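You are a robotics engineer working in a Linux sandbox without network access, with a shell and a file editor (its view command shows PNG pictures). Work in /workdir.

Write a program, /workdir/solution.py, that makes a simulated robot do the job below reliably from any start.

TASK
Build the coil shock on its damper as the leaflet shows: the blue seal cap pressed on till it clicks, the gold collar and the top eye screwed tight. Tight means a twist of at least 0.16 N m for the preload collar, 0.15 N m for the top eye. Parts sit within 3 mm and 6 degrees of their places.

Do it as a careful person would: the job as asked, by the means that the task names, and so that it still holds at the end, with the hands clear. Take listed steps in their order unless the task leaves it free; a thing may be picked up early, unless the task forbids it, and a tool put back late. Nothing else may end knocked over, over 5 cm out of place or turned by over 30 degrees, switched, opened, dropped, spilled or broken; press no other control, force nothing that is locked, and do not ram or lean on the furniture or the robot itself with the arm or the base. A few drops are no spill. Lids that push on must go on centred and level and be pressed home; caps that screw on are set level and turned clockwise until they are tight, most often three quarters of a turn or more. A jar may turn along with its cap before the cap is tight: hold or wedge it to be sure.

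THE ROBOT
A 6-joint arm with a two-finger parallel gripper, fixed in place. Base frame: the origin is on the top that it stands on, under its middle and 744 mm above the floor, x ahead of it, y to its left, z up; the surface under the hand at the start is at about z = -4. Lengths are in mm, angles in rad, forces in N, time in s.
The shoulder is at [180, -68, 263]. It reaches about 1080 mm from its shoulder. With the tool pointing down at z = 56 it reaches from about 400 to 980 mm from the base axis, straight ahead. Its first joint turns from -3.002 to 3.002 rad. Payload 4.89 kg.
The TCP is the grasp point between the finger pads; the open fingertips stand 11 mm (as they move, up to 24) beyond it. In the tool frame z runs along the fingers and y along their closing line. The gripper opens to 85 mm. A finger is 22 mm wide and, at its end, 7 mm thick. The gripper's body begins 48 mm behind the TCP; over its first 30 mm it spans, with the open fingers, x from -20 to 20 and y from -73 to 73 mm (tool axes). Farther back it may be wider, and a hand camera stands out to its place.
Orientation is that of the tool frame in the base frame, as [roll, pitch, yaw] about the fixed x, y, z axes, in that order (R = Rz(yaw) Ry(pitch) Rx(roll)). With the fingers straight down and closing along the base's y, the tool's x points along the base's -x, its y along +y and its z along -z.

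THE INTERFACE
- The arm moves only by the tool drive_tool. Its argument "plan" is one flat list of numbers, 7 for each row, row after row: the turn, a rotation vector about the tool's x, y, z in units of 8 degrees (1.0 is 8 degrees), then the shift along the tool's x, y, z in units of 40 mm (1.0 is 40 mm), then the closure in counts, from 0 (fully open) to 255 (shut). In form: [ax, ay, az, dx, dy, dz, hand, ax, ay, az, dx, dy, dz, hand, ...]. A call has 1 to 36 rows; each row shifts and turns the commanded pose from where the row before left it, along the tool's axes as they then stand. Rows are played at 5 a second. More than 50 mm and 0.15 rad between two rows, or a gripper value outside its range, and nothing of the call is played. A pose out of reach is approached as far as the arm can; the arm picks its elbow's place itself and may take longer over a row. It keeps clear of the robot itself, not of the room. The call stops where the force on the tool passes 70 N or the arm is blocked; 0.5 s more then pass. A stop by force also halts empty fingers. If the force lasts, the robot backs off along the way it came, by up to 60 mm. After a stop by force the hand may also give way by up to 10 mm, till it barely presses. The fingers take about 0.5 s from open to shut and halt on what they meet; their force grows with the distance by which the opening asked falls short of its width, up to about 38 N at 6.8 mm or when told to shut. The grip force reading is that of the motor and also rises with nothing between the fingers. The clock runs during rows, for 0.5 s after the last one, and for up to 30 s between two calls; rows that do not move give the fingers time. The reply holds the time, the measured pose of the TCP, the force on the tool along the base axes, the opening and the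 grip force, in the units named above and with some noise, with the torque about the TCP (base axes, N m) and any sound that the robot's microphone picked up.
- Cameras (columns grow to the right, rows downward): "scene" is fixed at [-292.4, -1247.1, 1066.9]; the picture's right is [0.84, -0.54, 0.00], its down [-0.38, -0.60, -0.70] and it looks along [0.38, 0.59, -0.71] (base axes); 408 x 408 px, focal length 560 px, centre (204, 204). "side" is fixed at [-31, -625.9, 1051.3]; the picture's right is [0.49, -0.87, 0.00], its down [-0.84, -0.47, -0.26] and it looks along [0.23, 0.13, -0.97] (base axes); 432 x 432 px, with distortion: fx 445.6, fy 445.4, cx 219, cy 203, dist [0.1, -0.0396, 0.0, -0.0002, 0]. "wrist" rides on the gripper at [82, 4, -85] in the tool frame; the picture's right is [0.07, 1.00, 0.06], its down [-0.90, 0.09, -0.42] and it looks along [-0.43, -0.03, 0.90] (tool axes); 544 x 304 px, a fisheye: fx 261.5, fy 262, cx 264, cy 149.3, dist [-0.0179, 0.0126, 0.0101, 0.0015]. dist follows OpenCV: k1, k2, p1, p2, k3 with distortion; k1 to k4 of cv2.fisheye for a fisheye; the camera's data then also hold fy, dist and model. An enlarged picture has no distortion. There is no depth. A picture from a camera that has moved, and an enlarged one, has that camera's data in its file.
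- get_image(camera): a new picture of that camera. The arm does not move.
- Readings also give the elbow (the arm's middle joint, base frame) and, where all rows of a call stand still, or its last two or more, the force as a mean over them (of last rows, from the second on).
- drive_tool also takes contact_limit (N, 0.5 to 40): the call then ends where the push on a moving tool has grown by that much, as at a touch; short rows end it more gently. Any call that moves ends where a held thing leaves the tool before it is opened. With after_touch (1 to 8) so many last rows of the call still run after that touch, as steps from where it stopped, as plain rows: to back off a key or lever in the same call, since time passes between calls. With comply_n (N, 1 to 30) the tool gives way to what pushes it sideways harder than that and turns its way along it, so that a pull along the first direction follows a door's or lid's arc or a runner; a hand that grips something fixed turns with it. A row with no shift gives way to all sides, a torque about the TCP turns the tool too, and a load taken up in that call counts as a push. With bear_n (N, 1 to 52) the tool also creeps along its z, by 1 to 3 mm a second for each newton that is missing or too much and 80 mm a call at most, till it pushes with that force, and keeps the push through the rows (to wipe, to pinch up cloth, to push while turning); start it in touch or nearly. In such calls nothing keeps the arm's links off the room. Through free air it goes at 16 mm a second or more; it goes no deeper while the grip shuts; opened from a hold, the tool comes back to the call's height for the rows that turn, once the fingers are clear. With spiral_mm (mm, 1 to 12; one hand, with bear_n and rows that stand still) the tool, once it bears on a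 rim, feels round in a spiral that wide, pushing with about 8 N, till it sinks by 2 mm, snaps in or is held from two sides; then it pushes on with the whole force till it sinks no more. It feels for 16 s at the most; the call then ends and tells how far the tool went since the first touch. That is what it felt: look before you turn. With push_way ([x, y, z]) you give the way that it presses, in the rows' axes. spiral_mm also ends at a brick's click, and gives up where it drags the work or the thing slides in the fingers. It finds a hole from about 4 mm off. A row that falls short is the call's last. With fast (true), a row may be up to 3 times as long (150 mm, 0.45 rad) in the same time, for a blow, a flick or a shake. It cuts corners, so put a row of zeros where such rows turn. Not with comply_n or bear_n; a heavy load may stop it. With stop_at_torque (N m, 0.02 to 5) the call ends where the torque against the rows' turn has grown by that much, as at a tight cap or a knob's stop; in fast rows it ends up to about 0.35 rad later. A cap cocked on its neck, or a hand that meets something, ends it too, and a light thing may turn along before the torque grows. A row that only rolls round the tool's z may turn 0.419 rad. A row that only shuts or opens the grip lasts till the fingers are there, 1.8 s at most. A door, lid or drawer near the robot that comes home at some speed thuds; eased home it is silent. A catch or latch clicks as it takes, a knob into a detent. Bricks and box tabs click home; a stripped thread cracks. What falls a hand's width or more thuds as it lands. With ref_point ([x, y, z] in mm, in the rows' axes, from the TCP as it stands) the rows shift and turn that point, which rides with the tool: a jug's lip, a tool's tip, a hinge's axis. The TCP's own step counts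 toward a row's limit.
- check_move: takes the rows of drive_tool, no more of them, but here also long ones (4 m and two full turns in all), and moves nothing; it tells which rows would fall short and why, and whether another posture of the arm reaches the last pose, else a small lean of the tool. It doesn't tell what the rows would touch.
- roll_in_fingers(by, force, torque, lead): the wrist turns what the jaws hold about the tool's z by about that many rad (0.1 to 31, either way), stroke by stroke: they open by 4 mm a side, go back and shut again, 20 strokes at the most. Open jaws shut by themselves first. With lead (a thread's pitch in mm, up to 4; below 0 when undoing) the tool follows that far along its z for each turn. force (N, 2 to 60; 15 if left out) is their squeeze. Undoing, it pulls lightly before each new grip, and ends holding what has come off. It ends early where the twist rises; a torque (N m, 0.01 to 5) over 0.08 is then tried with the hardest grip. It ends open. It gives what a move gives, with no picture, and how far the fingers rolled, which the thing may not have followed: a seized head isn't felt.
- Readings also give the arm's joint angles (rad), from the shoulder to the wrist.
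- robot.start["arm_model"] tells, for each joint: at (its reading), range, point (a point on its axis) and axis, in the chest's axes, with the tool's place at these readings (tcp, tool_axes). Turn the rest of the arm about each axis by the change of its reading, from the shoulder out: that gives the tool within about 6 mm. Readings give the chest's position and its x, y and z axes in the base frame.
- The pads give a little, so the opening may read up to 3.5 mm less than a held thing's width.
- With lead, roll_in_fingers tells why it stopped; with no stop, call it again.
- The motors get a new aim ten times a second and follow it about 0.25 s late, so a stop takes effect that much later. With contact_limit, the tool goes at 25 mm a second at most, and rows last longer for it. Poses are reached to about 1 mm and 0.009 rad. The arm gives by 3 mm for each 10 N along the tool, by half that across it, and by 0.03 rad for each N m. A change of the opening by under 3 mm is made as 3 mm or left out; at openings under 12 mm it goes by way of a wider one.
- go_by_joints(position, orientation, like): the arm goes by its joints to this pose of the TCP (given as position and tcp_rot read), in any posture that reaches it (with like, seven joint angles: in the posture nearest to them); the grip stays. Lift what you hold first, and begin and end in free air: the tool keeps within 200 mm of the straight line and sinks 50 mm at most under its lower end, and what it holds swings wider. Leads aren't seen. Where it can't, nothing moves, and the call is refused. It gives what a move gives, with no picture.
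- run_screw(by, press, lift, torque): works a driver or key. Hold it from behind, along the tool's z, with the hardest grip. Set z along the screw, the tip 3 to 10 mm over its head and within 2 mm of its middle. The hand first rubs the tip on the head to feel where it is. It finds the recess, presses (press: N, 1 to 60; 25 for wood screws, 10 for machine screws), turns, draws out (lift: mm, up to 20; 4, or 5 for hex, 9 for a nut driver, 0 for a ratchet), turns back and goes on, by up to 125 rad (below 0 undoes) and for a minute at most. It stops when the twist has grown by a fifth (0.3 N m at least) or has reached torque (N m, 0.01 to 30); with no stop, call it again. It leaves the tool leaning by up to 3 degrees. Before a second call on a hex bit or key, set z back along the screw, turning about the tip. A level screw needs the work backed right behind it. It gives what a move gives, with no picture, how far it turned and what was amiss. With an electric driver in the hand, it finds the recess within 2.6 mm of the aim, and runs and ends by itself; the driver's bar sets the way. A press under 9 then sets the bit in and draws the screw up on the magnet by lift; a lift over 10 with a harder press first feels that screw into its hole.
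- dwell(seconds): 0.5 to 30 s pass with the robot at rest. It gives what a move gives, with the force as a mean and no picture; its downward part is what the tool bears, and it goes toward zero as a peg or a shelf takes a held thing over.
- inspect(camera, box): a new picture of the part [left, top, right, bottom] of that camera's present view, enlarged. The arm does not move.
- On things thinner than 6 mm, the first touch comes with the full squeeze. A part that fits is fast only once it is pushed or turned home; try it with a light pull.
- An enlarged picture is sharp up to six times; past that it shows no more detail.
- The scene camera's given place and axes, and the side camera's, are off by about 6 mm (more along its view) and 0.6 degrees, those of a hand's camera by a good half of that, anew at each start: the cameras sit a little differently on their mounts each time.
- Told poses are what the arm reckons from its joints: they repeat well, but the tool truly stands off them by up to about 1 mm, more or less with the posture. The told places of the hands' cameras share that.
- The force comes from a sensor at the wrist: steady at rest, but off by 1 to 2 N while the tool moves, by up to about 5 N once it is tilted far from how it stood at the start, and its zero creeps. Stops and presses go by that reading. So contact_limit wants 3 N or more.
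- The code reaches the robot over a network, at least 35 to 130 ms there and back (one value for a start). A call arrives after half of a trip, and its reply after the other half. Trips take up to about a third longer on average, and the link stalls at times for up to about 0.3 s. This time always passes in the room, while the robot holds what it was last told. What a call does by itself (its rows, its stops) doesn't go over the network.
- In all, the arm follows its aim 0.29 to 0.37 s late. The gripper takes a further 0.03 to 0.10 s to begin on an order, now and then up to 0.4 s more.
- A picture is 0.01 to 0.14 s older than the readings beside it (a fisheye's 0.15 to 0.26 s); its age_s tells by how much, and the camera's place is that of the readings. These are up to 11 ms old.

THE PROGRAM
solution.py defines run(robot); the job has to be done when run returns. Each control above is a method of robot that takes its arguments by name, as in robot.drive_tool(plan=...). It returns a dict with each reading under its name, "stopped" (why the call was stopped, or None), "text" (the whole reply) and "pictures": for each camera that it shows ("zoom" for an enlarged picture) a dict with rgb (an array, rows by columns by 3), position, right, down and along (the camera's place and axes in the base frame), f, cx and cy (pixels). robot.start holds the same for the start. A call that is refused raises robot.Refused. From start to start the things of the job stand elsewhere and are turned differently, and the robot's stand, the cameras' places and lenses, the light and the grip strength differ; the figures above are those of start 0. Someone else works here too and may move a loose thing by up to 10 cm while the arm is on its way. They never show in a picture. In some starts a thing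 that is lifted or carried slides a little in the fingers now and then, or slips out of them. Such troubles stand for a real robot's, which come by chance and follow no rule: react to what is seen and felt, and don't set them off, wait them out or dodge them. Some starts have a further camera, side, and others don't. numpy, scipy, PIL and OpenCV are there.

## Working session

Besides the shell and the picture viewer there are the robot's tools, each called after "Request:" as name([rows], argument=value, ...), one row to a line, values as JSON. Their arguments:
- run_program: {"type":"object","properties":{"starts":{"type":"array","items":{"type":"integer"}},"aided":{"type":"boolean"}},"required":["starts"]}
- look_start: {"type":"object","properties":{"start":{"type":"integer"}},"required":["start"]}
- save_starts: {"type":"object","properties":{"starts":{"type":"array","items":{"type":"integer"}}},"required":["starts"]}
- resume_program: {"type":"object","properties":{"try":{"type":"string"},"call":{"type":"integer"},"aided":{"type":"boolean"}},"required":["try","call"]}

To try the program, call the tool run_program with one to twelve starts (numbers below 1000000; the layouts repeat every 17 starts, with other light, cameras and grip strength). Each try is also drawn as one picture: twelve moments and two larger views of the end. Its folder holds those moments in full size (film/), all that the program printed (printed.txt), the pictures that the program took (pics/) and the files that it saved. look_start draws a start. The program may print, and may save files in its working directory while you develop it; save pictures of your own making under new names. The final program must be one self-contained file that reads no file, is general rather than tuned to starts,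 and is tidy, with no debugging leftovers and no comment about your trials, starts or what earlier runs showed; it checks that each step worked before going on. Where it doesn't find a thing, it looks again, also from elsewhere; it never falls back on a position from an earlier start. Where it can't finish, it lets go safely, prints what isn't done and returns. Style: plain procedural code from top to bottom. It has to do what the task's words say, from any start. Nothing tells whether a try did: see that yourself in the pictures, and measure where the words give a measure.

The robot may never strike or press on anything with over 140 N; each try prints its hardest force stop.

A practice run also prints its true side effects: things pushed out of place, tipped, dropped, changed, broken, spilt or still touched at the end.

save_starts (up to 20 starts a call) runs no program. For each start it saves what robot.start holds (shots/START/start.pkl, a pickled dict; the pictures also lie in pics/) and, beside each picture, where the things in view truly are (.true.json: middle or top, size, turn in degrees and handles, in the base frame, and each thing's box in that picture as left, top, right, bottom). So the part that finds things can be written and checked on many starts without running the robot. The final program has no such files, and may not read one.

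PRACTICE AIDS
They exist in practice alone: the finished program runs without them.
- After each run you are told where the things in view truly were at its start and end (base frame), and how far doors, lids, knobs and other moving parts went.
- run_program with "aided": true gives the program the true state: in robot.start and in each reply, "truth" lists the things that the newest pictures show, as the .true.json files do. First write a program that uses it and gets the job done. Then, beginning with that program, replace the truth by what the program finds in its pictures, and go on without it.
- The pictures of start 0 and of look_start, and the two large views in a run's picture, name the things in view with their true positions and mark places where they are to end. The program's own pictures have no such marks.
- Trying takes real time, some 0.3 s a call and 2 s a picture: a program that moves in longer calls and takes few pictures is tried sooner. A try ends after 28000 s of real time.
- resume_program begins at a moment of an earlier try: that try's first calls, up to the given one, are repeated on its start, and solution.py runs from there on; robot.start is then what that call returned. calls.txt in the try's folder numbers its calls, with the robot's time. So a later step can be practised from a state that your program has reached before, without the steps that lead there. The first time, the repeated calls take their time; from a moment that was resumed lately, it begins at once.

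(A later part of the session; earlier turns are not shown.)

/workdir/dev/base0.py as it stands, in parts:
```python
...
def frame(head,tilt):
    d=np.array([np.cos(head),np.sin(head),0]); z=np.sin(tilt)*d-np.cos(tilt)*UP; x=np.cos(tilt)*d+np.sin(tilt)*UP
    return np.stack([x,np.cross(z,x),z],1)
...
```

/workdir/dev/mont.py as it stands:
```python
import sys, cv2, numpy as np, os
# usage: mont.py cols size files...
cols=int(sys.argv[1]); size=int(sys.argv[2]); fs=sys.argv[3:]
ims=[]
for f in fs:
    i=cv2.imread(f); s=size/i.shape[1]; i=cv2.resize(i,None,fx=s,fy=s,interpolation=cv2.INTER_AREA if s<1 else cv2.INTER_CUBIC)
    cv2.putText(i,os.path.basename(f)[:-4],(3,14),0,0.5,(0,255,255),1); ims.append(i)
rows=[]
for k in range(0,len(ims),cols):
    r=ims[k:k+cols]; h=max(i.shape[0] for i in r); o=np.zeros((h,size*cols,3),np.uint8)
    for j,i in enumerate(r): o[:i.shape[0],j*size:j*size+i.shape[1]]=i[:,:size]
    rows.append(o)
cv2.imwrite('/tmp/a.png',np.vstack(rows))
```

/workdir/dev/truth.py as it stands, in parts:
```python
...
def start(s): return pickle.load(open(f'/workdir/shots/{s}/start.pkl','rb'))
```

```bash
cd /workdir; cat > dev/p0_head.py <<'EOF'
"""Builds the coil shock on its damper, part by part, in the leaflet's order.

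Lengths are in mm, angles in rad, forces in N. Sizes of the work are nominal
and are multiplied by the scale that is measured on the damper.
"""
from types import SimpleNamespace

import cv2
import numpy as np
from scipy.spatial.transform import Rotation

UP = np.array([0.0, 0.0, 1.0])
DEG = np.pi / 180


class Stuck(Exception):
    """A step that cannot be done as things stand."""


# ---------------------------------------------------------------- geometry

def unit(v):
    return v / np.linalg.norm(v, axis=-1, keepdims=True)


def wrap(angle):
    return (angle + np.pi) % (2 * np.pi) - np.pi


def turn(rotvec):
    return Rotation.from_rotvec(rotvec).as_matrix()


def level(heading):
    return np.array([np.cos(heading), np.sin(heading), 0.0])


def hand_axes(heading, lean):
    """Tool axes with the fingers leaning from straight down toward the heading, camera on top."""
    x = np.cos(lean) * level(heading) + np.sin(lean) * UP
    z = np.sin(lean) * level(heading) - np.cos(lean) * UP
    return np.stack([x, np.cross(z, x), z], 1)

EOF
cat > dev/p1_arm.py <<'EOF'

# ---------------------------------------------------------------- the arm and the room it needs

def read_arm(start):
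    """Link lengths and offsets of the arm, from its model."""
    model = start["arm_model"]
    at = np.array(model["point"]) + start["chest position"]
    axis = np.array(model["axis"])
    tcp = np.array(model["tcp"]) + start["chest position"]
    side = (at - at[0]) @ axis[1]
    flat = at - np.outer(side, axis[1])
    return SimpleNamespace(
        base=at[0], side=side[5], elbow_side=side[3],
        upper=np.linalg.norm(flat[3] - flat[1]), fore=np.linalg.norm(flat[4] - flat[3]),
        wrist=(at[5] - at[6]) @ axis[5], tool=(tcp - at[5]) @ axis[6])


def inward(job, point):
    """Heading from a point toward the arm's base."""
    way = job.arm.base - point
    return np.arctan2(way[1], way[0])


def arm_balls(arm, p, R):
    """Balls (x, y, z, radius) that cover the links at a tool pose; None if it is out of reach."""
    centre = p - arm.tool * R[:, 2]
    out = centre - arm.base
    if np.hypot(*out[:2]) < arm.side + 60:
        return None
    swing = np.arctan2(out[1], out[0]) - np.arcsin(arm.side / np.hypot(*out[:2]))
    hinge = level(swing + np.pi / 2)
    across = np.cross(hinge, R[:, 2])
    if np.linalg.norm(across) < 0.25 or unit(across) @ R[:, 0] < np.cos(2.95):
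        return None
    knuckle = centre + arm.wrist * unit(across)
    span = knuckle - arm.side * hinge - arm.base
    reach = np.linalg.norm(span)
    if not 140 < reach < arm.upper + arm.fore - 12:
        return None
    bend = np.arccos((arm.upper ** 2 + reach ** 2 - arm.fore ** 2) / (2 * arm.upper * reach))
    elbow = arm.base + turn(-bend * hinge) @ span * arm.upper / reach + arm.elbow_side * hinge
    end = arm.base + span + arm.elbow_side * hinge
    links = [(elbow, end, 48, 10), (end - 20 * hinge, knuckle, 52, 4), (knuckle, centre, 52, 3),
             (centre - 15 * R[:, 2], p - 140 * R[:, 2], 46, 4)]
    return np.vstack([np.linspace([*a, r], [*b, r], n) for a, b, r, n in links])


def tip_reach(gap):
    """How far the fingertips stand beyond the TCP: the fingers swing on links."""
    return np.sqrt(57.0 ** 2 - (gap / 2 - 5.5) ** 2) - 32.7


def hand_balls(job, gap):
    """Balls (x, y, z, radius) in the tool frame that cover fingers, body and camera."""
    tip, half = tip_reach(gap), gap / 2
    balls = [[0, 0, z, 40] for z in (-95, -120)]
    for s in (-1, 1):
        balls += [[x, s * (half + y * (7 + back / 5)), tip - back, 0]
                  for x in (-11, -4, 4, 11) for y in (0, 1) for back in (0, 7, 15, 25, 37)]
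        for x in (-8, 8):
            balls += list(np.linspace([x, s * (half + 10), tip - 50, 11], [x, s * (54 + gap / 12), -68, 13], 3))
        balls += [[0, s * 18, -68, 22], [0, s * 45, -90, 20]]
    camera = job.mount["position"] - 14 * job.mount["along"]
    return np.vstack([balls, [*camera, 24], np.linspace([*camera, 14], [35, 0, -125, 14], 4)])


def clearance(job, balls, skip=()):
    """Least distance of the balls from the leaflet and from the upright cylinders round things."""
    xy, z, radius = balls[:, :2], balls[:, 2], balls[:, 3]
    least = np.inf
    posts = [post for name, group in job.posts.items() if name not in skip for post in group]
    if posts:
        posts = np.array(posts)
        aside = np.linalg.norm(xy[:, None] - posts[:, :2], axis=2) - posts[:, 2]
        above = z[:, None] - posts[:, 3]
        apart = np.hypot(np.maximum(aside, 0), np.maximum(above, 0)) + np.minimum(np.maximum(aside, above), 0)
        least = (apart - radius[:, None]).min()
    if job.leaflet:
        foot, back, half = job.leaflet
        ahead, height = (foot - xy) @ back, z - job.table
        beside = np.abs((xy - foot) @ [-back[1], back[0]]) - half
        apart = np.maximum.reduce([0.87 * ahead + 0.5 * height, beside, height - 275])
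        least = min(least, (np.minimum(apart, ahead + 200) - radius).min() - 12)
    return least


def room(job, p, R, gap, skip=()):
    """Clearance of the arm, the hand and its load at a pose; below zero where it cannot stand."""
    links = arm_balls(job.arm, p, R)
    if links is None:
        return -np.inf
    hand = np.vstack([hand_balls(job, gap), *job.load])
    hand[:, :3] = p + hand[:, :3] @ R.T
    balls = np.vstack([links, hand])
    bulky = balls[:len(balls) - len(job.load)]
    bulky = bulky[bulky[:, 3] > 0]
    return min(clearance(job, balls, skip), (bulky[:, 2] - bulky[:, 3]).min() - job.table - 12)


# ---------------------------------------------------------------- moving

def note(job, reply):
    job.reply = reply
    job.p = np.array(reply["position"], float)
    job.R = Rotation.from_euler("xyz", reply["tcp_rot"]).as_matrix()
    job.gap = reply["finger_gap"]
    return reply


def plan_through(job, poses):
    """The flat list of rows that leads from the present pose through the poses."""
    plan, p0, R0 = [], job.p, job.R
    for p, R in poses:
        plan += [*Rotation.from_matrix(R0.T @ R).as_rotvec() / (8 * DEG), *(p - p0) @ R0 / 40, job.closure]
        p0, R0 = p, R
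    return [float(v) for v in plan]


def play(job, poses, **options):
    """Drives through the poses; true if the tool was not stopped on the way."""
    for i in range(0, len(poses), 36):
        reply = note(job, job.robot.drive_tool(plan=plan_through(job, poses[i:i + 36]), **options))
        if reply["stopped"] or "out of reach" in reply["text"]:
            return False
    return True


def line(p0, p1, R, step):
    count = max(1, int(np.ceil(np.linalg.norm(p1 - p0) / step)))
    return [(p, R) for p in np.linspace(p0, p1, count + 1)[1:]]


def to_polar(job, p, R):
    """Bearing and distance from the base, height, and heading, roll and lean against that bearing."""
    out = p - job.arm.base
    bearing = np.arctan2(out[1], out[0])
    heading, roll, lean = Rotation.from_matrix(R @ np.diag([1, -1, -1])).as_euler("ZXY")
    return np.array([bearing, np.hypot(*out[:2]), p[2], wrap(heading - bearing - np.pi), roll, -lean])


def from_polar(job, polar):
    bearing, distance, z, heading, roll, lean = polar
    p = job.arm.base * [1, 1, 0] + distance * level(bearing) + z * UP
    R = Rotation.from_euler("ZXY", [heading + bearing + np.pi, roll, -lean]).as_matrix()
    return p, R @ np.diag([1, -1, -1])


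def sweep(job, stations):
    """Poses, one row apart, through stations in polar form."""
    poses = []
    for a, b in zip(stations, stations[1:]):
        d = b - a
        length = np.linalg.norm([d[0] * max(a[1], b[1]), d[1], d[2]])
        angle = np.linalg.norm([d[0] + d[3], d[4], d[5]])
        count = int(np.ceil(max(length / 35, angle / 0.115) - 0.01))
        poses += [from_polar(job, polar) for polar in np.linspace(a, b, count + 1)[1:]]
    return poses


def in_reach(job, poses):
    """Asks the robot whether it can follow the poses without meeting itself."""
    picks = np.unique(np.linspace(0, len(poses) - 1, 36).round().astype(int))
    try:
        return "fall short" not in job.robot.check_move(plan=plan_through(job, [poses[i] for i in picks]))["text"]
    except job.robot.Refused:
        return False


def find_route(job, p, R, then=()):
    """A free way to a pose, from which the poses `then` are in reach too; None if there is none."""
    a, b = to_polar(job, job.p, job.R), to_polar(job, p, R)
    gap = max(job.gap, 10)
    need = min(15, room(job, job.p, job.R, gap) - 2, room(job, p, R, gap) - 2)
    routes = [[a, b]]
    for height in job.table + np.array([130, 240, 330]):
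        over = [np.r_[s[:2], max(s[2], height), s[3:]] for s in (a, b)]
        routes.append([a, *over, b])
    for lift, height in ((60, 250), (120, 260), (0, 260), (120, 340), (220, 340)):
        top = job.table + height
        over = [np.r_[s[:2], max(s[2], min(s[2] + lift, top)), s[3:]] for s in (a, b)]
        hubs = [np.r_[s[0], 580, top, s[3], 0, np.clip(s[5], 0, 0.35)] for s in (a, b)]
        routes += [[a, over[0], *hubs, over[1], b], [a, over[0], hubs[1], over[1], b]]
    asked = 0
    for stations in routes:
        poses = sweep(job, stations) or [(p, R)]
        if np.isfinite(need) and asked < 4 and all(room(job, *pose, gap) >= need for pose in poses):
            asked += 1
            if in_reach(job, poses + list(then)):
                return poses
    return None


def go_to(job, p, R, then=()):
    """Travels to a pose; false, with nothing moved, if there is no way."""
    route = find_route(job, p, R, then)
    if route and not play(job, route + route[-1:]):
        raise Stuck("the arm was stopped on its way")
    return bool(route)


def set_gap(job, gap):
    job.closure = float(np.clip(255 - 3.0 * gap, 0, 255))
    play(job, [(job.p, job.R)] * 2)

EOF
cat > dev/p2_cam.py <<'EOF'

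# ---------------------------------------------------------------- cameras

def project(pic, points):
    """Pixel places of points."""
    v = points - pic["position"]
    x, y, z = v @ pic["right"], v @ pic["down"], v @ pic["along"]
    if pic.get("model") == "fisheye":
        r = np.hypot(x, y) + 1e-9
        t = np.arctan2(r, z)
        gain = t * np.polyval([*pic["dist"][::-1], 1], t * t) / r
    else:
        z = np.maximum(z, 1e-3)
        k1, k2 = pic.get("dist", [0, 0])[:2]
        gain = np.polyval([k2, k1, 1], np.minimum((x * x + y * y) / z ** 2, 1.2)) / z
    return np.stack([pic["cx"] + pic["f"] * x * gain, pic["cy"] + pic.get("fy", pic["f"]) * y * gain], -1)


def carried(camera, p, R):
    """The camera's data after a turn R and a shift p."""
    return {**camera, "position": p + R @ camera["position"], **{k: R @ camera[k] for k in ("right", "down", "along")}}


def picture(job, point=None, half=None):
    """A picture from the hand's camera, enlarged to `half` mm round the point if that is given."""
    camera = carried(job.mount, job.p, job.R)
    if point is None:
        pic = job.robot.get_image(camera="wrist")["pictures"]["wrist"]
    else:
        size = np.array(camera["rgb"].shape[1::-1])
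        reach = camera["f"] * np.arctan(half / np.linalg.norm(point - camera["position"]))
        reach = int(np.clip(reach, size[0] / 12, size[1] / 2))
        u, v = np.clip(project(camera, point), reach, size - reach).astype(int).tolist()
        pic = job.robot.inspect(camera="wrist", box=[u - reach, v - reach, u + reach, v + reach])["pictures"]["zoom"]
    return {**pic, **{k: camera[k] for k in ("position", "right", "down", "along")}}


def plan_view(pic, centre, half, step):
    """The picture as seen from straight above on the level of `centre`, and its pixels' places."""
    ticks = np.arange(-half, half, step)
    places = centre + np.stack([*np.meshgrid(ticks, ticks), np.zeros((len(ticks),) * 2)], -1)
    return cv2.remap(pic["rgb"], project(pic, places).astype(np.float32), None, cv2.INTER_LINEAR), places

EOF
cat > dev/t_collect.py <<'EOF'
import pickle
def new_job(robot):
    job = SimpleNamespace(robot=robot, arm=read_arm(robot.start), closure=0.0, posts={}, leaflet=None, table=-4.0, load=[])
    note(job, robot.start)
    job.mount = carried(robot.start["pictures"]["wrist"], -job.R.T @ job.p, job.R.T)
    return job
def run(robot):
    job=new_job(robot)
    T={t['name']:t for t in robot.start['truth']}
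    D=np.array(T['shock damper']['centre']); D[2]=T['shock damper']['foot_top_z'][0]
    job.posts['damper']=[[*D[:2],20,D[2]+205]]
    out={'truth':T,'mount':job.mount,'tiles':[],'fingers':[],'damper':[]}
    R=hand_axes(inward(job,D),20*DEG)
    print('ok',go_to(job,D+[0,0,470]-R@job.mount['position'],R))
    out['over']=picture(job)
    raw=robot.get_image(camera='wrist'); T.update({t['name']:t for t in raw['truth']}); raw=raw['pictures']['wrist']
    print([np.round(raw[k]-out['over'][k],4) for k in ('position','right','along')])
    for gap in (85,50,25):
        set_gap(job,gap); print(job.gap)
        for y in ((-42,42) if gap==85 else (0,)):
            pic=picture(job,job.p+job.R@[11,y,tip_reach(gap)-18],25 if gap!=50 else 42)
            out['fingers'].append((job.gap,carried(pic,-job.R.T@job.p,job.R.T)))
    set_gap(job,85)
    P=np.array([t['centre'][:2] for n,t in T.items() if 'size' in t and t['size'][0]<60])-D[:2]
    u=np.linalg.svd(P)[2][0]; u=np.r_[u,0]; u*=np.sign(u@D); v=np.cross(UP,u)
    for a,b in ((-320,-90),(-320,110),(-130,110),(-130,-90),(130,-90),(130,110),(320,110),(320,-90)):
        c=D+a*u+b*v+[0,0,15]
        o=c-job.arm.base; d=np.hypot(*o[:2]); cam=c+unit(o*[1,1,0])*(np.clip(d,380,680)-d)+[0,0,430]
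        lean=np.clip(20*DEG-np.arctan2(d-np.clip(d,380,680),430),0,1)
        R=hand_axes(inward(job,c),lean)
        ok=go_to(job,cam-R@job.mount['position'],R)
        if not ok: print('no route',a,b)
        out['tiles'].append((c,picture(job,c,150)))
    for dh,lean,z,back in ((0,50,205,45),(0,50,130,45),(-1.2,50,205,45),(1.2,50,205,45)):
        h=inward(job,D)+dh; R=hand_axes(h,lean*DEG)
        if not go_to(job,D+z*UP-back*level(h),R): print('no route',dh); continue
        s=T['shock damper']['size'][2]/185
        out['damper'].append([picture(job,D+UP*140*s,55), picture(job,D+UP*178*s,18)])
    pickle.dump(out,open('data.pkl','wb'))
EOF
cat dev/p0_head.py dev/p1_arm.py dev/p2_cam.py dev/t_collect.py > solution.py
```

```text
(no output)
```

Request:
run_program(starts=[0], aided=true)

```text
start 0: the program ran to its end; ended at 43 s after 52 calls; force stops 0; side effects: none; picture: runs/007_start0/film.png
truly, at the start (base frame, mm): shock damper middle [215.0, -451.0, 89.0], turned 175.0 degrees; thrust washer middle [354.0, -357.0, 17.0], turned -104.0 degrees; spring seat middle [311.0, -749.0, 17.0], turned -48.0 degrees; bump washer middle [145.0, -740.0, 17.0], turned 99.0 degrees; bump stop middle [396.0, -422.0, 9.0], turned 38.0 degrees; dust sleeve middle [303.0, -620.0, 36.0], turned 52.0 degrees; coil spring middle [292.0, -231.0, 45.0], turned -177.0 degrees; spring retainer middle [300.0, -347.0, 9.0], turned -177.0 degrees; rebound ring middle [219.0, -275.0, 9.0], turned -123.0 degrees; preload collar middle [248.0, -620.0, 10.0], turned 1.0 degrees; seal cap middle [109.0, -730.0, 10.0], turned -2.0 degrees; top eye middle [166.0, -622.0, 14.0], turned 29.0 degrees
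truly, at the end (base frame, mm): shock damper middle [215.0, -451.0, 89.0], turned 175.0 degrees; thrust washer middle [354.0, -357.0, 17.0], turned -104.0 degrees; spring seat middle [311.0, -749.0, 17.0], turned -48.0 degrees; bump washer middle [145.0, -740.0, 17.0], turned 99.0 degrees; bump stop middle [396.0, -422.0, 9.0], turned 38.0 degrees; dust sleeve middle [303.0, -620.0, 36.0], turned 52.0 degrees; coil spring middle [292.0, -231.0, 45.0], turned -177.0 degrees; spring retainer middle [300.0, -347.0, 9.0], turned -177.0 degrees; rebound ring middle [219.0, -275.0, 9.0], turned -123.0 degrees; preload collar middle [248.0, -620.0, 10.0], turned 1.0 degrees; seal cap middle [109.0, -730.0, 10.0], turned -2.0 degrees; top eye middle [166.0, -622.0, 14.0], turned 29.0 degrees; spring board middle [281.0, -298.0, 8.0], turned -98.0 degrees; collar board middle [233.0, -697.0, 8.0], turned -93.0 degrees; shock leaflet middle [567.0, -488.0, 129.0], turned -102.0 degrees
ok True
[array([-0.0146, -0.2048, -0.1057]), array([-0.0005,  0.0013, -0.0014]), array([-0.0018,  0.0007, -0.    ])]
85.1
50.0
25.2
```

```bash
cd /workdir; python3 dev/mont.py 5 320 $(ls runs/007_start0/pics/*zoom.png)
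```

```text
(no output)
```

View /tmp/a.png

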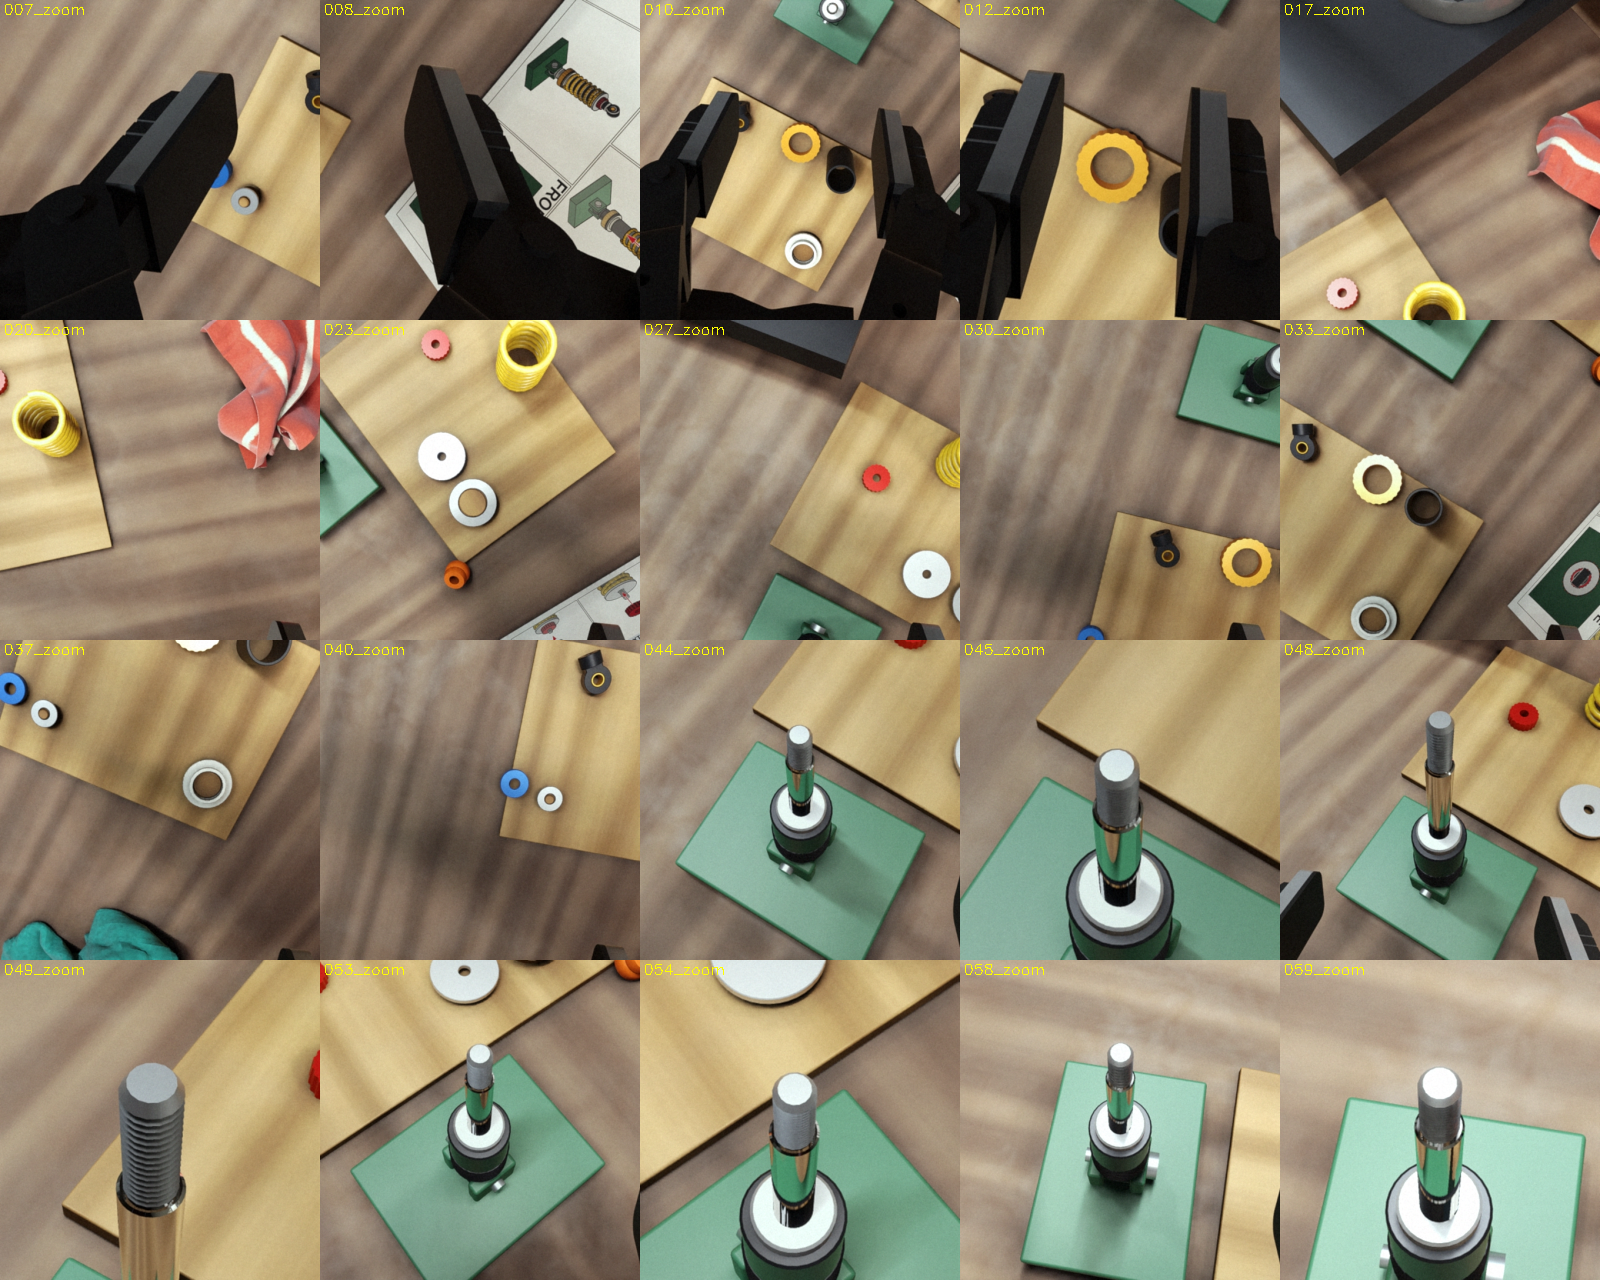

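```bash
cd /workdir; python3 - <<'EOF'
s=open('dev/p2_cam.py').read()
s=s.replace('''    return {**pic, **{k: camera[k] for k in ("position", "right", "down", "along")}}
''','''    job.R = camera_axes(pic) @ camera_axes(job.told_mount).T
    job.R = Rotation.from_matrix(job.R).as_matrix()
    job.p = pic["position"] - job.R @ job.told_mount["position"]
    camera = carried(job.mount, job.p, job.R)
    return {**pic, **{k: camera[k] for k in ("position", "right", "down", "along")}}


def look(job, point, half, distance, slant, avoid=()):
    """Goes where the camera sees a point at a slant from above, from a side not in `avoid`, and takes a picture."""
    now = to_polar(job, job.p, job.R)[3]
    choices = []
    for farther in (0, 60, 140):
        for heading in np.arange(-150, 151, 30) * DEG:
            for sign in (-1, 1):
                R = hand_axes(inward(job, point) + heading, max(sign * slant + 14 * DEG, 0))
                ray = sign * np.sin(slant) * level(inward(job, point) + heading) - np.cos(slant) * UP
                same = sum(max(0, unit(ray[:2] + 1e-9) @ unit(point[:2] - pic["position"][:2])) for pic in avoid)
                cost = abs(heading - now) + 0.5 * abs(heading) + farther / 30 + 6 * same
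                choices.append((cost, point - (distance + farther) * ray - R @ job.mount["position"], R))
    for _, p, R in sorted(choices, key=lambda choice: choice[0]):
        if room(job, p, R, job.gap) > 25 and go_to(job, p, R):
            return picture(job, point, half)
    return None
''')
s=s.replace('''def carried(''','''def camera_axes(camera):
    return np.stack([camera["right"], camera["down"], camera["along"]], 1)


def carried(''')
open('dev/p2_cam.py','w').write(s)
s=open('dev/t_collect.py').read()
s=s.replace("job.mount = carried","job.mount = job.told_mount = carried")
a=s.index("    for gap in (85,50,25)"); b=s.index("    P=np.array")
fing=s[a:b]; s=s[:a]+s[b:]
s=s.replace("    pickle.dump(",fing.replace("; print(job.gap)","").replace("    for gap in","    go_to(job,job.p+[0,0,30]-30*level(h),R)\n    for gap in").replace("(85,50,25)","(85,25)")+'''    out['close']={}
    for n,t in T.items():
        if 'size' in t and t['size'][0]<60: job.posts[n]=[[*t['centre'][:2],t['size'][0]/2+(25 if t['tilt']>45 else 0),t['foot_top_z'][1]]]
    for n,t in sorted(T.items(),key=lambda e:np.dot(e[1].get('centre',D),u)):
        if 'size' in t and t['size'][0]<60:
            c=np.array(t['centre']); ps=[]
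            for k in range(2):
                pic=look(job,c,max(t['size'])/2+22,200+t['size'][2]/2,(28,10)[k]*DEG,ps)
                if pic is None: print('no look',n)
                else: ps.append(pic)
            out['close'][n]=ps
    pickle.dump(''')
s=s.replace("    print([np.round(raw[k]-out['over'][k],4) for k in ('position','right','along')])\n","""    L=T['shock leaflet']; back=level(np.radians(L['yaw']+90))[:2]; back*=np.sign(back@(np.array(L['centre'])-D)[:2])
    job.leaflet=(np.array(L['centre'][:2])-97*back,back,210); job.table=D[2]
""")
s=s.replace("print('ok',go_to(job,D+[0,0,470]-R@job.mount['position'],R))","assert go_to(job,D+[0,0,470]-R@job.mount['position'],R)")
s=s.replace("[picture(job,D+UP*140*s,55), picture(job,D+UP*178*s,18)]","(picture(job,D+UP*155*s,45),job.p,job.R)")
open('dev/t_collect.py','w').write(s)
EOF
cat dev/p0_head.py dev/p1_arm.py dev/p2_cam.py dev/t_collect.py > solution.py
```

```text
(no output)
```

Request:
run_program(starts=[0,3,4,5,6,8], aided=true)

```text
start 0: the program ran to its end; ended at 90 s after 114 calls; force stops 0; side effects: none; picture: runs/008_start0/film.png
truly, at the start (base frame, mm): shock damper middle [215.0, -451.0, 89.0], turned 175.0 degrees; thrust washer middle [354.0, -357.0, 17.0], turned -104.0 degrees; spring seat middle [311.0, -749.0, 17.0], turned -48.0 degrees; bump washer middle [145.0, -740.0, 17.0], turned 99.0 degrees; bump stop middle [396.0, -422.0, 9.0], turned 38.0 degrees; dust sleeve middle [303.0, -620.0, 36.0], turned 52.0 degrees; coil spring middle [292.0, -231.0, 45.0], turned -177.0 degrees; spring retainer middle [300.0, -347.0, 9.0], turned -177.0 degrees; rebound ring middle [219.0, -275.0, 9.0], turned -123.0 degrees; preload collar middle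 [248.0, -620.0, 10.0], turned 1.0 degrees; seal cap middle [109.0, -730.0, 10.0], turned -2.0 degrees; top eye middle [166.0, -622.0, 14.0], turned 29.0 degrees
truly, at the end (base frame, mm): shock damper middle [215.0, -451.0, 89.0], turned 175.0 degrees; thrust washer middle [354.0, -357.0, 17.0], turned -104.0 degrees; spring seat middle [311.0, -749.0, 17.0], turned -48.0 degrees; bump washer middle [145.0, -740.0, 17.0], turned 99.0 degrees; bump stop middle [396.0, -422.0, 9.0], turned 38.0 degrees; dust sleeve middle [303.0, -620.0, 36.0], turned 52.0 degrees; coil spring middle [292.0, -231.0, 45.0], turned -177.0 degrees; spring retainer middle [300.0, -347.0, 9.0], turned -177.0 degrees; rebound ring middle [219.0, -275.0, 9.0], turned -123.0 degrees; preload collar middle [248.0, -620.0, 10.0], turned 1.0 degrees; seal cap middle [109.0, -730.0, 10.0], turned -2.0 degrees; top eye middle [166.0, -622.0, 14.0], turned 29.0 degrees; collar board middle [233.0, -697.0, 8.0], turned -93.0 degrees; teal club shirt middle [293.0, -1017.0, 31.0], its own corners (two of the hem, then the upper outer ends) [[356.0, -1001.0, -2.0], [299.0, -1041.0, -2.0], [190.0, -992.0, -2.0], [274.0, -975.0, -3.0]], the middle of its top edge [280.0, -994.0, 73.0], 17% lying open

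start 3: the program ran to its end; ended at 102 s after 120 calls; force stops 0; side effects: none; picture: runs/008_start3/film.png
truly, at the start (base frame, mm): shock damper middle [171.0, 501.0, 89.0], turned 13.0 degrees; thrust washer middle [88.0, 345.0, 17.0], turned 94.0 degrees; spring seat middle [1.0, 753.0, 17.0], turned -51.0 degrees; bump washer middle [168.0, 759.0, 17.0], turned -83.0 degrees; bump stop middle [146.0, 375.0, 13.0], turned -131.0 degrees; dust sleeve middle [59.0, 781.0, 35.0], turned 126.0 degrees; coil spring middle [267.0, 229.0, 45.0], turned 53.0 degrees; spring retainer middle [36.0, 343.0, 6.0], turned -41.0 degrees; rebound ring middle [189.0, 618.0, 9.0], turned 168.0 degrees; preload collar middle [183.0, 694.0, 10.0], turned 116.0 degrees; seal cap middle [282.0, 371.0, 9.0], turned 70.0 degrees; top eye middle [69.0, 674.0, 13.0], turned 160.0 degrees; shock leaflet middle [-160.0, 463.0, 128.0], turned 103.0 degrees; collar board middle [84.0, 702.0, 7.0], turned 92.0 degrees; teal club shirt middle [-79.0, 976.0, 30.0], its own corners (two of the hem, then the upper outer ends) [[-132.0, 938.0, -4.0], [-93.0, 995.0, -4.0], [27.0, 988.0, -4.0], [-47.0, 943.0, -4.0]], the middle of its top edge [-59.0, 958.0, 72.0], 17% lying open
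truly, at the end (base frame, mm): shock damper middle [171.0, 501.0, 89.0], turned 13.0 degrees; thrust washer middle [88.0, 345.0, 17.0], turned 94.0 degrees; spring seat middle [1.0, 753.0, 17.0], turned -51.0 degrees; bump washer middle [168.0, 759.0, 17.0], turned -83.0 degrees; bump stop middle [146.0, 375.0, 13.0], turned -131.0 degrees; dust sleeve middle [59.0, 781.0, 35.0], turned 126.0 degrees; coil spring middle [267.0, 229.0, 45.0], turned 53.0 degrees; spring retainer middle [36.0, 343.0, 6.0], turned -41.0 degrees; rebound ring middle [189.0, 618.0, 9.0], turned 168.0 degrees; preload collar middle [183.0, 694.0, 10.0], turned 116.0 degrees; seal cap middle [282.0, 371.0, 9.0], turned 70.0 degrees; top eye middle [69.0, 674.0, 13.0], turned 160.0 degrees; collar board middle [84.0, 702.0, 7.0], turned 92.0 degrees; teal club shirt middle [-79.0, 976.0, 30.0], its own corners (two of the hem, then the upper outer ends) [[-132.0, 938.0, -4.0], [-93.0, 995.0, -4.0], [27.0, 988.0, -4.0], [-47.0, 943.0, -4.0]], the middle of its top edge [-59.0, 958.0, 72.0], 17% lying open; shock leaflet middle [-160.0, 463.0, 128.0], turned 103.0 degrees

start 4: the program crashed; ended at 5 s after 4 calls; force stops 0; side effects: none; picture: runs/008_start4/film.png
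truly, at the start (base frame, mm): shock damper middle [290.0, 554.0, 91.0], turned -151.0 degrees; thrust washer middle [159.0, 336.0, 13.0], turned 97.0 degrees; spring seat middle [119.0, 778.0, 14.0], turned -44.0 degrees; bump washer middle [263.0, 846.0, 14.0], turned -70.0 degrees; bump stop middle [220.0, 232.0, 11.0], turned -98.0 degrees; dust sleeve middle [108.0, 654.0, 25.0], turned 141.0 degrees; coil spring middle [306.0, 157.0, 36.0], turned 63.0 degrees; spring retainer middle [264.0, 361.0, 6.0], turned 120.0 degrees; rebound ring middle [209.0, 771.0, 6.0], turned 99.0 degrees; preload collar middle [212.0, 853.0, 7.0], turned 60.0 degrees; seal cap middle [359.0, 371.0, 3.0], turned 98.0 degrees; top eye middle [327.0, 752.0, 11.0], turned -96.0 degrees
truly, at the end (base frame, mm): shock damper middle [290.0, 554.0, 91.0], turned -151.0 degrees; thrust washer middle [159.0, 336.0, 13.0], turned 97.0 degrees; spring seat middle [119.0, 778.0, 14.0], turned -44.0 degrees; bump washer middle [263.0, 846.0, 14.0], turned -70.0 degrees; bump stop middle [220.0, 232.0, 11.0], turned -98.0 degrees; dust sleeve middle [108.0, 654.0, 25.0], turned 141.0 degrees; coil spring middle [306.0, 157.0, 36.0], turned 63.0 degrees; spring retainer middle [264.0, 361.0, 6.0], turned 120.0 degrees; rebound ring middle [209.0, 771.0, 6.0], turned 99.0 degrees; preload collar middle [212.0, 853.0, 7.0], turned 60.0 degrees; seal cap middle [359.0, 371.0, 3.0], turned 98.0 degrees; top eye middle [327.0, 752.0, 11.0], turned -96.0 degrees; collar board middle [209.0, 769.0, 5.0], turned 116.0 degrees
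Traceback (most recent call last):
  File "solution.py", line 333, in run
    L=T['shock leaflet']; back=level(np.radians(L['yaw']+90))[:2]; back*=np.sign(back@(np.array(L['centre'])-D)[:2])
      ~^^^^^^^^^^^^^^^^^
KeyError: 'shock leaflet'

start 5: the program ran to its end; ended at 95 s after 114 calls; force stops 0; side effects: none; picture: runs/008_start5/film.png
truly, at the start (base frame, mm): shock damper middle [227.0, -552.0, 87.0], turned -124.0 degrees; thrust washer middle [344.0, -368.0, 17.0], turned 83.0 degrees; spring seat middle [92.0, -694.0, 8.0], turned 57.0 degrees; bump washer middle [82.0, -765.0, 17.0], turned 69.0 degrees; bump stop middle [198.0, -216.0, 12.0], turned 45.0 degrees; dust sleeve middle [279.0, -698.0, 34.0], turned -114.0 degrees; coil spring middle [208.0, -274.0, 44.0], turned 154.0 degrees; spring retainer middle [240.0, -822.0, 16.0], turned -26.0 degrees; rebound ring middle [84.0, -610.0, 3.0], turned -11.0 degrees; preload collar middle [361.0, -265.0, 9.0], turned 153.0 degrees; seal cap middle [385.0, -364.0, 8.0], turned -78.0 degrees; top eye middle [184.0, -835.0, 13.0], turned -150.0 degrees
truly, at the end (base frame, mm): shock damper middle [227.0, -552.0, 87.0], turned -124.0 degrees; thrust washer middle [344.0, -368.0, 17.0], turned 83.0 degrees; spring seat middle [92.0, -694.0, 8.0], turned 57.0 degrees; bump washer middle [82.0, -765.0, 17.0], turned 69.0 degrees; bump stop middle [198.0, -216.0, 12.0], turned 45.0 degrees; dust sleeve middle [279.0, -698.0, 34.0], turned -114.0 degrees; coil spring middle [208.0, -274.0, 44.0], turned 154.0 degrees; spring retainer middle [240.0, -822.0, 16.0], turned -26.0 degrees; rebound ring middle [84.0, -610.0, 3.0], turned -11.0 degrees; preload collar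 middle [361.0, -265.0, 9.0], turned 153.0 degrees; seal cap middle [385.0, -364.0, 8.0], turned -78.0 degrees; top eye middle [184.0, -835.0, 13.0], turned -150.0 degrees; collar board middle [180.0, -749.0, 6.0], turned -110.0 degrees; teal club shirt middle [248.0, -1046.0, 29.0], its own corners (two of the hem, then the upper outer ends) [[311.0, -1032.0, -5.0], [254.0, -1070.0, -5.0], [146.0, -1017.0, -5.0], [231.0, -1003.0, -5.0]], the middle of its top edge [236.0, -1022.0, 71.0], 17% lying open

start 6: the program ran to its end; ended at 88 s after 118 calls; force stops 0; side effects: none; picture: runs/008_start6/film.png
truly, at the start (base frame, mm): shock damper middle [344.0, -452.0, 87.0], turned -114.0 degrees; thrust washer middle [402.0, -289.0, 15.0], turned 100.0 degrees; spring seat middle [463.0, -706.0, 14.0], turned -16.0 degrees; bump washer middle [305.0, -698.0, 15.0], turned 97.0 degrees; bump stop middle [257.0, -188.0, 11.0], turned 63.0 degrees; dust sleeve middle [401.0, -624.0, 33.0], turned -161.0 degrees; coil spring middle [365.0, -169.0, 43.0], turned -15.0 degrees; spring retainer middle [447.0, -311.0, 6.0], turned -171.0 degrees; rebound ring middle [338.0, -620.0, 6.0], turned -121.0 degrees; preload collar middle [300.0, -652.0, 7.0], turned -5.0 degrees; seal cap middle [326.0, -246.0, 7.0], turned -55.0 degrees; top eye middle [527.0, -637.0, 6.0], turned 100.0 degrees; shock leaflet middle [631.0, -331.0, 126.0], turned -75.0 degrees; spring board middle [317.0, -258.0, 5.0], turned -78.0 degrees; wiping cloth middle [262.0, 58.0, 13.0], its own corners [[287.0, 91.0, -6.0], [343.0, 26.0, -6.0], [202.0, -16.0, -6.0], [194.0, 170.0, -6.0]], 29% lying open
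truly, at the end (base frame, mm): shock damper middle [344.0, -452.0, 87.0], turned -114.0 degrees; thrust washer middle [402.0, -289.0, 15.0], turned 100.0 degrees; spring seat middle [463.0, -706.0, 14.0], turned -16.0 degrees; bump washer middle [305.0, -698.0, 15.0], turned 97.0 degrees; bump stop middle [257.0, -188.0, 11.0], turned 63.0 degrees; dust sleeve middle [401.0, -624.0, 33.0], turned -161.0 degrees; coil spring middle [365.0, -169.0, 43.0], turned -15.0 degrees; spring retainer middle [447.0, -311.0, 6.0], turned -171.0 degrees; rebound ring middle [338.0, -620.0, 6.0], turned -121.0 degrees; preload collar middle [300.0, -652.0, 7.0], turned -5.0 degrees; seal cap middle [326.0, -246.0, 7.0], turned -55.0 degrees; top eye middle [527.0, -637.0, 6.0], turned 100.0 degrees; collar board middle [389.0, -654.0, 5.0], turned -93.0 degrees; teal club shirt middle [532.0, -917.0, 28.0], its own corners (two of the hem, then the upper outer ends) [[587.0, -883.0, -6.0], [545.0, -938.0, -6.0], [426.0, -924.0, -6.0], [502.0, -882.0, -6.0]], the middle of its top edge [513.0, -898.0, 70.0], 17% lying open

start 8: the program ran to its end; ended at 90 s after 114 calls; force stops 0; side effects: none; picture: runs/008_start8/film.png
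truly, at the start (base frame, mm): shock damper middle [253.0, -465.0, 92.0], turned 122.0 degrees; thrust washer middle [363.0, -325.0, 21.0], turned 69.0 degrees; spring seat middle [393.0, -740.0, 20.0], turned 124.0 degrees; bump washer middle [241.0, -723.0, 21.0], turned 107.0 degrees; bump stop middle [346.0, -237.0, 17.0], turned -72.0 degrees; dust sleeve middle [336.0, -786.0, 39.0], turned 14.0 degrees; coil spring middle [486.0, -165.0, 22.0], turned 100.0 degrees; spring retainer middle [197.0, -246.0, 12.0], turned -156.0 degrees; rebound ring middle [369.0, -783.0, 12.0], turned -50.0 degrees; preload collar middle [255.0, -583.0, 13.0], turned -31.0 degrees; seal cap middle [368.0, -182.0, 13.0], turned -67.0 degrees; top eye middle [345.0, -600.0, 17.0], turned 53.0 degrees
truly, at the end (base frame, mm): shock damper middle [253.0, -465.0, 92.0], turned 122.0 degrees; thrust washer middle [363.0, -325.0, 21.0], turned 69.0 degrees; spring seat middle [393.0, -740.0, 20.0], turned 124.0 degrees; bump washer middle [241.0, -723.0, 21.0], turned 107.0 degrees; bump stop middle [346.0, -237.0, 17.0], turned -72.0 degrees; dust sleeve middle [336.0, -786.0, 39.0], turned 14.0 degrees; coil spring middle [486.0, -165.0, 22.0], turned 100.0 degrees; spring retainer middle [197.0, -246.0, 12.0], turned -156.0 degrees; rebound ring middle [369.0, -783.0, 12.0], turned -50.0 degrees; preload collar middle [255.0, -583.0, 13.0], turned -31.0 degrees; seal cap middle [368.0, -182.0, 13.0], turned -67.0 degrees; top eye middle [345.0, -600.0, 17.0], turned 53.0 degrees; collar board middle [326.0, -678.0, 11.0], turned -97.0 degrees; teal club shirt middle [414.0, -978.0, 34.0], its own corners (two of the hem, then the upper outer ends) [[474.0, -953.0, 0.0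], [424.0, -1001.0, 0.0], [308.0, -968.0, 0.0], [390.0, -939.0, 0.0]], the middle of its top edge [398.0, -956.0, 75.0], 17% lying open; shock leaflet middle [586.0, -433.0, 131.0], turned -90.0 degrees
```

```bash
cd /workdir; cat > dev/p3_fit.py <<'EOF'

# ---------------------------------------------------------------- fitting shapes to edges

def nearest_edges(pic):
    """For each of eight directions and each pixel, the nearest edge pixel that faces that way."""
    if "edges" not in pic:
        image = cv2.GaussianBlur((pic["rgb"].astype(np.float32) / 255 + 0.03) ** 0.6, None, 1.4)
        dx, dy = (cv2.Sobel(image, cv2.CV_32F, *order) * 4000 for order in ((1, 0), (0, 1)))
        strongest = np.hypot(dx, dy).argmax(2)[..., None]
        dx, dy = (np.take_along_axis(d, strongest, 2)[..., 0] for d in (dx, dy))
        grain = max(np.percentile(np.hypot(dx, dy), 40), 40)
        edges = cv2.Canny(dx.astype(np.int16), dy.astype(np.int16), 2.4 * grain, 4 * grain, L2gradient=True) > 0
        facing = np.arctan2(dy, dx)
        maps = []
        for k in range(8):
            mask = edges & (np.abs(np.cos(facing - k * np.pi / 8)) > np.cos(24 * DEG))
            mask[0, 0] = True
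            labels = cv2.distanceTransformWithLabels(np.uint8(~mask), cv2.DIST_L2, 5, labelType=cv2.DIST_LABEL_PIXEL)[1]
            maps.append(np.argwhere(mask).astype(np.int16)[:, ::-1][labels - 1])
        pic["edges"] = np.array(maps)
    return pic["edges"]


def edge_offsets(pic, pixels, normals):
    """Steps from pixels to the nearest edges that face along their normals."""
    maps = nearest_edges(pic)
    k = np.round(np.arctan2(normals[:, 1], normals[:, 0]) * 8 / np.pi).astype(int) % 8
    at = np.clip(np.round(pixels), 0, np.array(maps.shape[2:0:-1]) - 1).astype(int)
    return maps[k, at[..., 1], at[..., 0]] - pixels


def trace(pic, points, tangents):
    """Pixels of points on an outline, its normals there, and which of them lie in the picture."""
    pixels = project(pic, points)
    ahead = project(pic, points + 0.1 * tangents) - pixels + 1e-9
    shown = ((pixels > 2) & (pixels < np.array(pic["rgb"].shape[1::-1]) - 3)).all(1)
    return pixels, unit(ahead[:, ::-1] * [1, -1]), shown


def inside(shape, points):
    """Which points lie in the material of a shape."""
    hit = np.zeros(points.shape[:-1], bool)
    for tubes, origin, axes in shape.pieces:
        x, y, z = np.moveaxis((points - origin) @ axes, -1, 0)
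        r = np.hypot(x, y)
        for bore, low, high, z0, z1 in tubes:
            hit |= (r > bore + 0.05) & (r < low + (high - low) * (z - z0) / (z1 - z0) - 0.05) & (z > z0) & (z < z1)
    if shape.coil:
        radius, wire, pitch, half = shape.coil
        x, y, z = np.moveaxis(points, -1, 0)
        off = wrap(2 * np.pi * z / pitch - np.arctan2(y, x)) * pitch / (2 * np.pi)
        hit |= (np.hypot(np.hypot(x, y) - radius, off) < wire - 0.2) & (np.abs(z - off) < half)
    return hit


def outline(shape, eye):
    """Points and tangents on the edges of a shape that can be seen from a place, all in the shape's frame."""
    curves = []
    for tubes, origin, axes in shape.pieces:
        x, y, _ = (eye - origin) @ axes
        own = []
        for radius, z in sorted({(r, z) for b, low, high, z0, z1 in tubes
                                 for r, z in ((b, z0), (b, z1), (low, z0), (high, z1)) if r > 0}):
            a = np.linspace(0, 2 * np.pi, int(24 + 2 * radius), endpoint=False)
            own.append(np.stack([radius * np.cos(a), radius * np.sin(a), z + 0 * a, -np.sin(a), np.cos(a), 0 * a], 1))
        for _, low, high, z0, z1 in tubes:
            for side in (-1, 1) if np.hypot(x, y) > 1.5 * low else ():
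                out = level(np.arctan2(y, x) + side * np.arccos(low / np.hypot(x, y)))
                a, b = low * out + z0 * UP, high * out + z1 * UP
                count = int((z1 - z0) / 2 * np.hypot(x, y) / np.linalg.norm(eye - origin))
                own.append(np.linspace([*a, *unit(b - a)], [*b, *unit(b - a)], count + 2)[1:-1])
        own = np.vstack(own)
        curves.append(np.hstack([origin + own[:, :3] @ axes.T, own[:, 3:] @ axes.T]))
    if shape.coil:
        radius, wire, pitch, half = shape.coil
        z = np.linspace(-half, half, 240)
        a = 2 * np.pi * z / pitch
        core = np.stack([radius * np.cos(a), radius * np.sin(a), z], 1)
        along = unit(np.gradient(core, axis=0))
        curves += [np.hstack([core + side * wire * unit(np.cross(along, eye - core)), along]) for side in (-1, 1)]
    points, tangents = np.hsplit(np.vstack(curves), 2)
    rays = points[:, None] + unit(eye - points)[:, None] * np.r_[0.3, 0.8, 1.5:24:1, 25:90:2][:, None]
    seen = ~inside(shape, rays).any(1)
    return points[seen], tangents[seen]


def behind_fingers(pic, points):
    """Which points the fingers hide in a picture from the hand."""
    if "hand" not in pic:
        return np.zeros(len(points), bool)
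    p, R, gap = pic["hand"]
    rays = np.linspace(points, pic["position"], 80)
    x, y, z = np.moveaxis((rays - p) @ R, -1, 0)
    back, out = tip_reach(gap) - z, np.abs(y) - gap / 2
    return ((np.abs(x) < 12) & (back > -1) & (out > -0.7) & (out < 9 + back / 3)).any(0)


def seen_outline(pic, shape, centre, axes, scale):
    points, tangents = outline(shape, (pic["position"] - centre) @ axes / scale)
    points, tangents = centre + scale * points @ axes.T, tangents @ axes.T
    free = ~behind_fingers(pic, points)
    return points[free], tangents[free]


def edge_step(views, pivot, freedom, blur):
    """One least-squares step that moves outlines onto edges about `blur` pixels away at most.

    views holds (picture, points, tangents). freedom is the expected size of the step's shift (3),
    turn (3) and growth (1) about the pivot. Gives the step and the share of points that have an edge.
    """
    rows, wanted, matches = [np.eye(7)], [np.zeros(7)], [[0.0]]
    for pic, points, tangents in views:
        pixels, normals, shown = trace(pic, points, tangents)
        offsets = edge_offsets(pic, pixels, normals)
        match = np.exp(-(offsets ** 2).sum(1) / (2 * blur ** 2)) * shown
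        ways = [*np.eye(3), *(np.cross(axis, points - pivot) for axis in np.eye(3)), points - pivot]
        slopes = np.stack([((project(pic, points + 1e-3 * way) - pixels) * normals).sum(1) for way in ways], 1) * 1e3
        weight = np.sqrt(match) / blur
        rows.append(slopes * freedom * weight[:, None])
        wanted.append((offsets * normals).sum(1) * weight)
        matches.append(match[shown])
    step = np.linalg.lstsq(np.vstack(rows), np.concatenate(wanted), rcond=None)[0] * freedom
    return step, np.concatenate(matches).mean()


def fit(pics, shape, centre, axes, scale, freedom, blur=10):
    """Moves a shape from a first guess till its outline lies on the pictures' edges."""
    for blur in np.r_[np.geomspace(blur, 1.8, 9), 1.8, 1.8]:
        views = [(pic, *seen_outline(pic, shape, centre, axes, scale)) for pic in pics]
        step, score = edge_step(views, centre, np.array(freedom), blur)
        centre, axes, scale = centre + step[:3], turn(step[3:6]) @ axes, scale * (1 + step[6])
    return SimpleNamespace(centre=centre, axes=axes, scale=scale, score=score)


def scan(pic, shape, centre, axes, scale, reach):
    """The best of a grid of places across the line of sight, up to `reach` mm from a guess, and its score."""
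    points, tangents = seen_outline(pic, shape, centre, axes, scale)
    if len(points) < 10:
        return 0.0, centre
    pixels, normals, _ = trace(pic, points, tangents)
    gain = pic["f"] / ((centre - pic["position"]) @ pic["along"])
    ticks = np.linspace(-reach, reach, 25)
    shifts = np.stack(np.meshgrid(ticks, ticks), -1).reshape(-1, 2)
    offsets = edge_offsets(pic, pixels + gain * shifts[:, None], normals)
    scores = np.exp(-(offsets ** 2).sum(2) / (2 * max(gain * reach / 14, 2.5) ** 2)).mean(1)
    u, v = shifts[scores.argmax()]
    return scores.max(), centre + u * pic["right"] + v * pic["down"]

EOF
python3 - <<'EOF'
s=open('/workdir/dev/p2_cam.py').read()
s=s.replace('''for k in ("position", "right", "down", "along")}}


def look''','''for k in ("position", "right", "down", "along")}, "hand": (job.p, job.R, job.gap)}


def look''')
open('/workdir/dev/p2_cam.py','w').write(s)
EOF
cat > dev/lib.py <<'EOF'
import glob, pickle
for _f in sorted(glob.glob('/workdir/dev/p[0-9]*_*.py')): exec(compile(open(_f).read(),_f,'exec'))
np.set_printoptions(precision=2,suppress=True,linewidth=170)
def draw(pic,pts,img=None,col=(0,255,0),edges=False):
    img=pic['rgb'][...,::-1].copy() if img is None else img
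    if edges:
        m=nearest_edges(pic).reshape(-1,2); img[m[:,1],m[:,0]]=(255,0,255)
    for u,v in project(pic,pts): cv2.circle(img,(int(round(u*16)),int(round(v*16))),22,col,-1,cv2.LINE_AA,4)
    return img
def sheet(ims,cols,size,labels=None,path='/tmp/a.png'):
    ims=[cv2.resize(i,(size,int(size*i.shape[0]/i.shape[1])),interpolation=cv2.INTER_AREA) for i in ims]
    for i,l in zip(ims,labels or []):
        cv2.putText(i,l,(3,14),0,0.45,(0,0,0),3); cv2.putText(i,l,(3,14),0,0.45,(0,255,255),1)
    while len(ims)%cols: ims.append(np.zeros_like(ims[0]))
    cv2.imwrite(path,np.vstack([np.hstack(ims[k:k+cols]) for k in range(0,len(ims),cols)]))
def lathe(*tubes): return SimpleNamespace(pieces=[(tubes,np.zeros(3),np.eye(3))],coil=None)
EOF
cd dev; cat > m1.py <<'EOF'
from lib import *
d=pickle.load(open(glob.glob('/workdir/runs/008_start0/**/data.pkl',recursive=True)[0],'rb'))
T=d['truth']; ims=[];lab=[]
for n in ('spring seat','top eye','coil spring','bump stop','seal cap','dust sleeve'):
    ims.append(d['close'][n][0]['rgb'][...,::-1].copy()); lab.append(n)
for g,p in d['fingers']:
    t=tip_reach(g); P=np.array([[x,s*(g/2+y),t-b] for s in(-1,1) for x in (-11,11) for y in (0,7) for b in (0,37.5)])
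    ims.append(draw(p,P,edges=True)); lab.append(str(g))
sheet(ims,3,500,lab)
EOF
python3 m1.py
```

```text
(no output)
```

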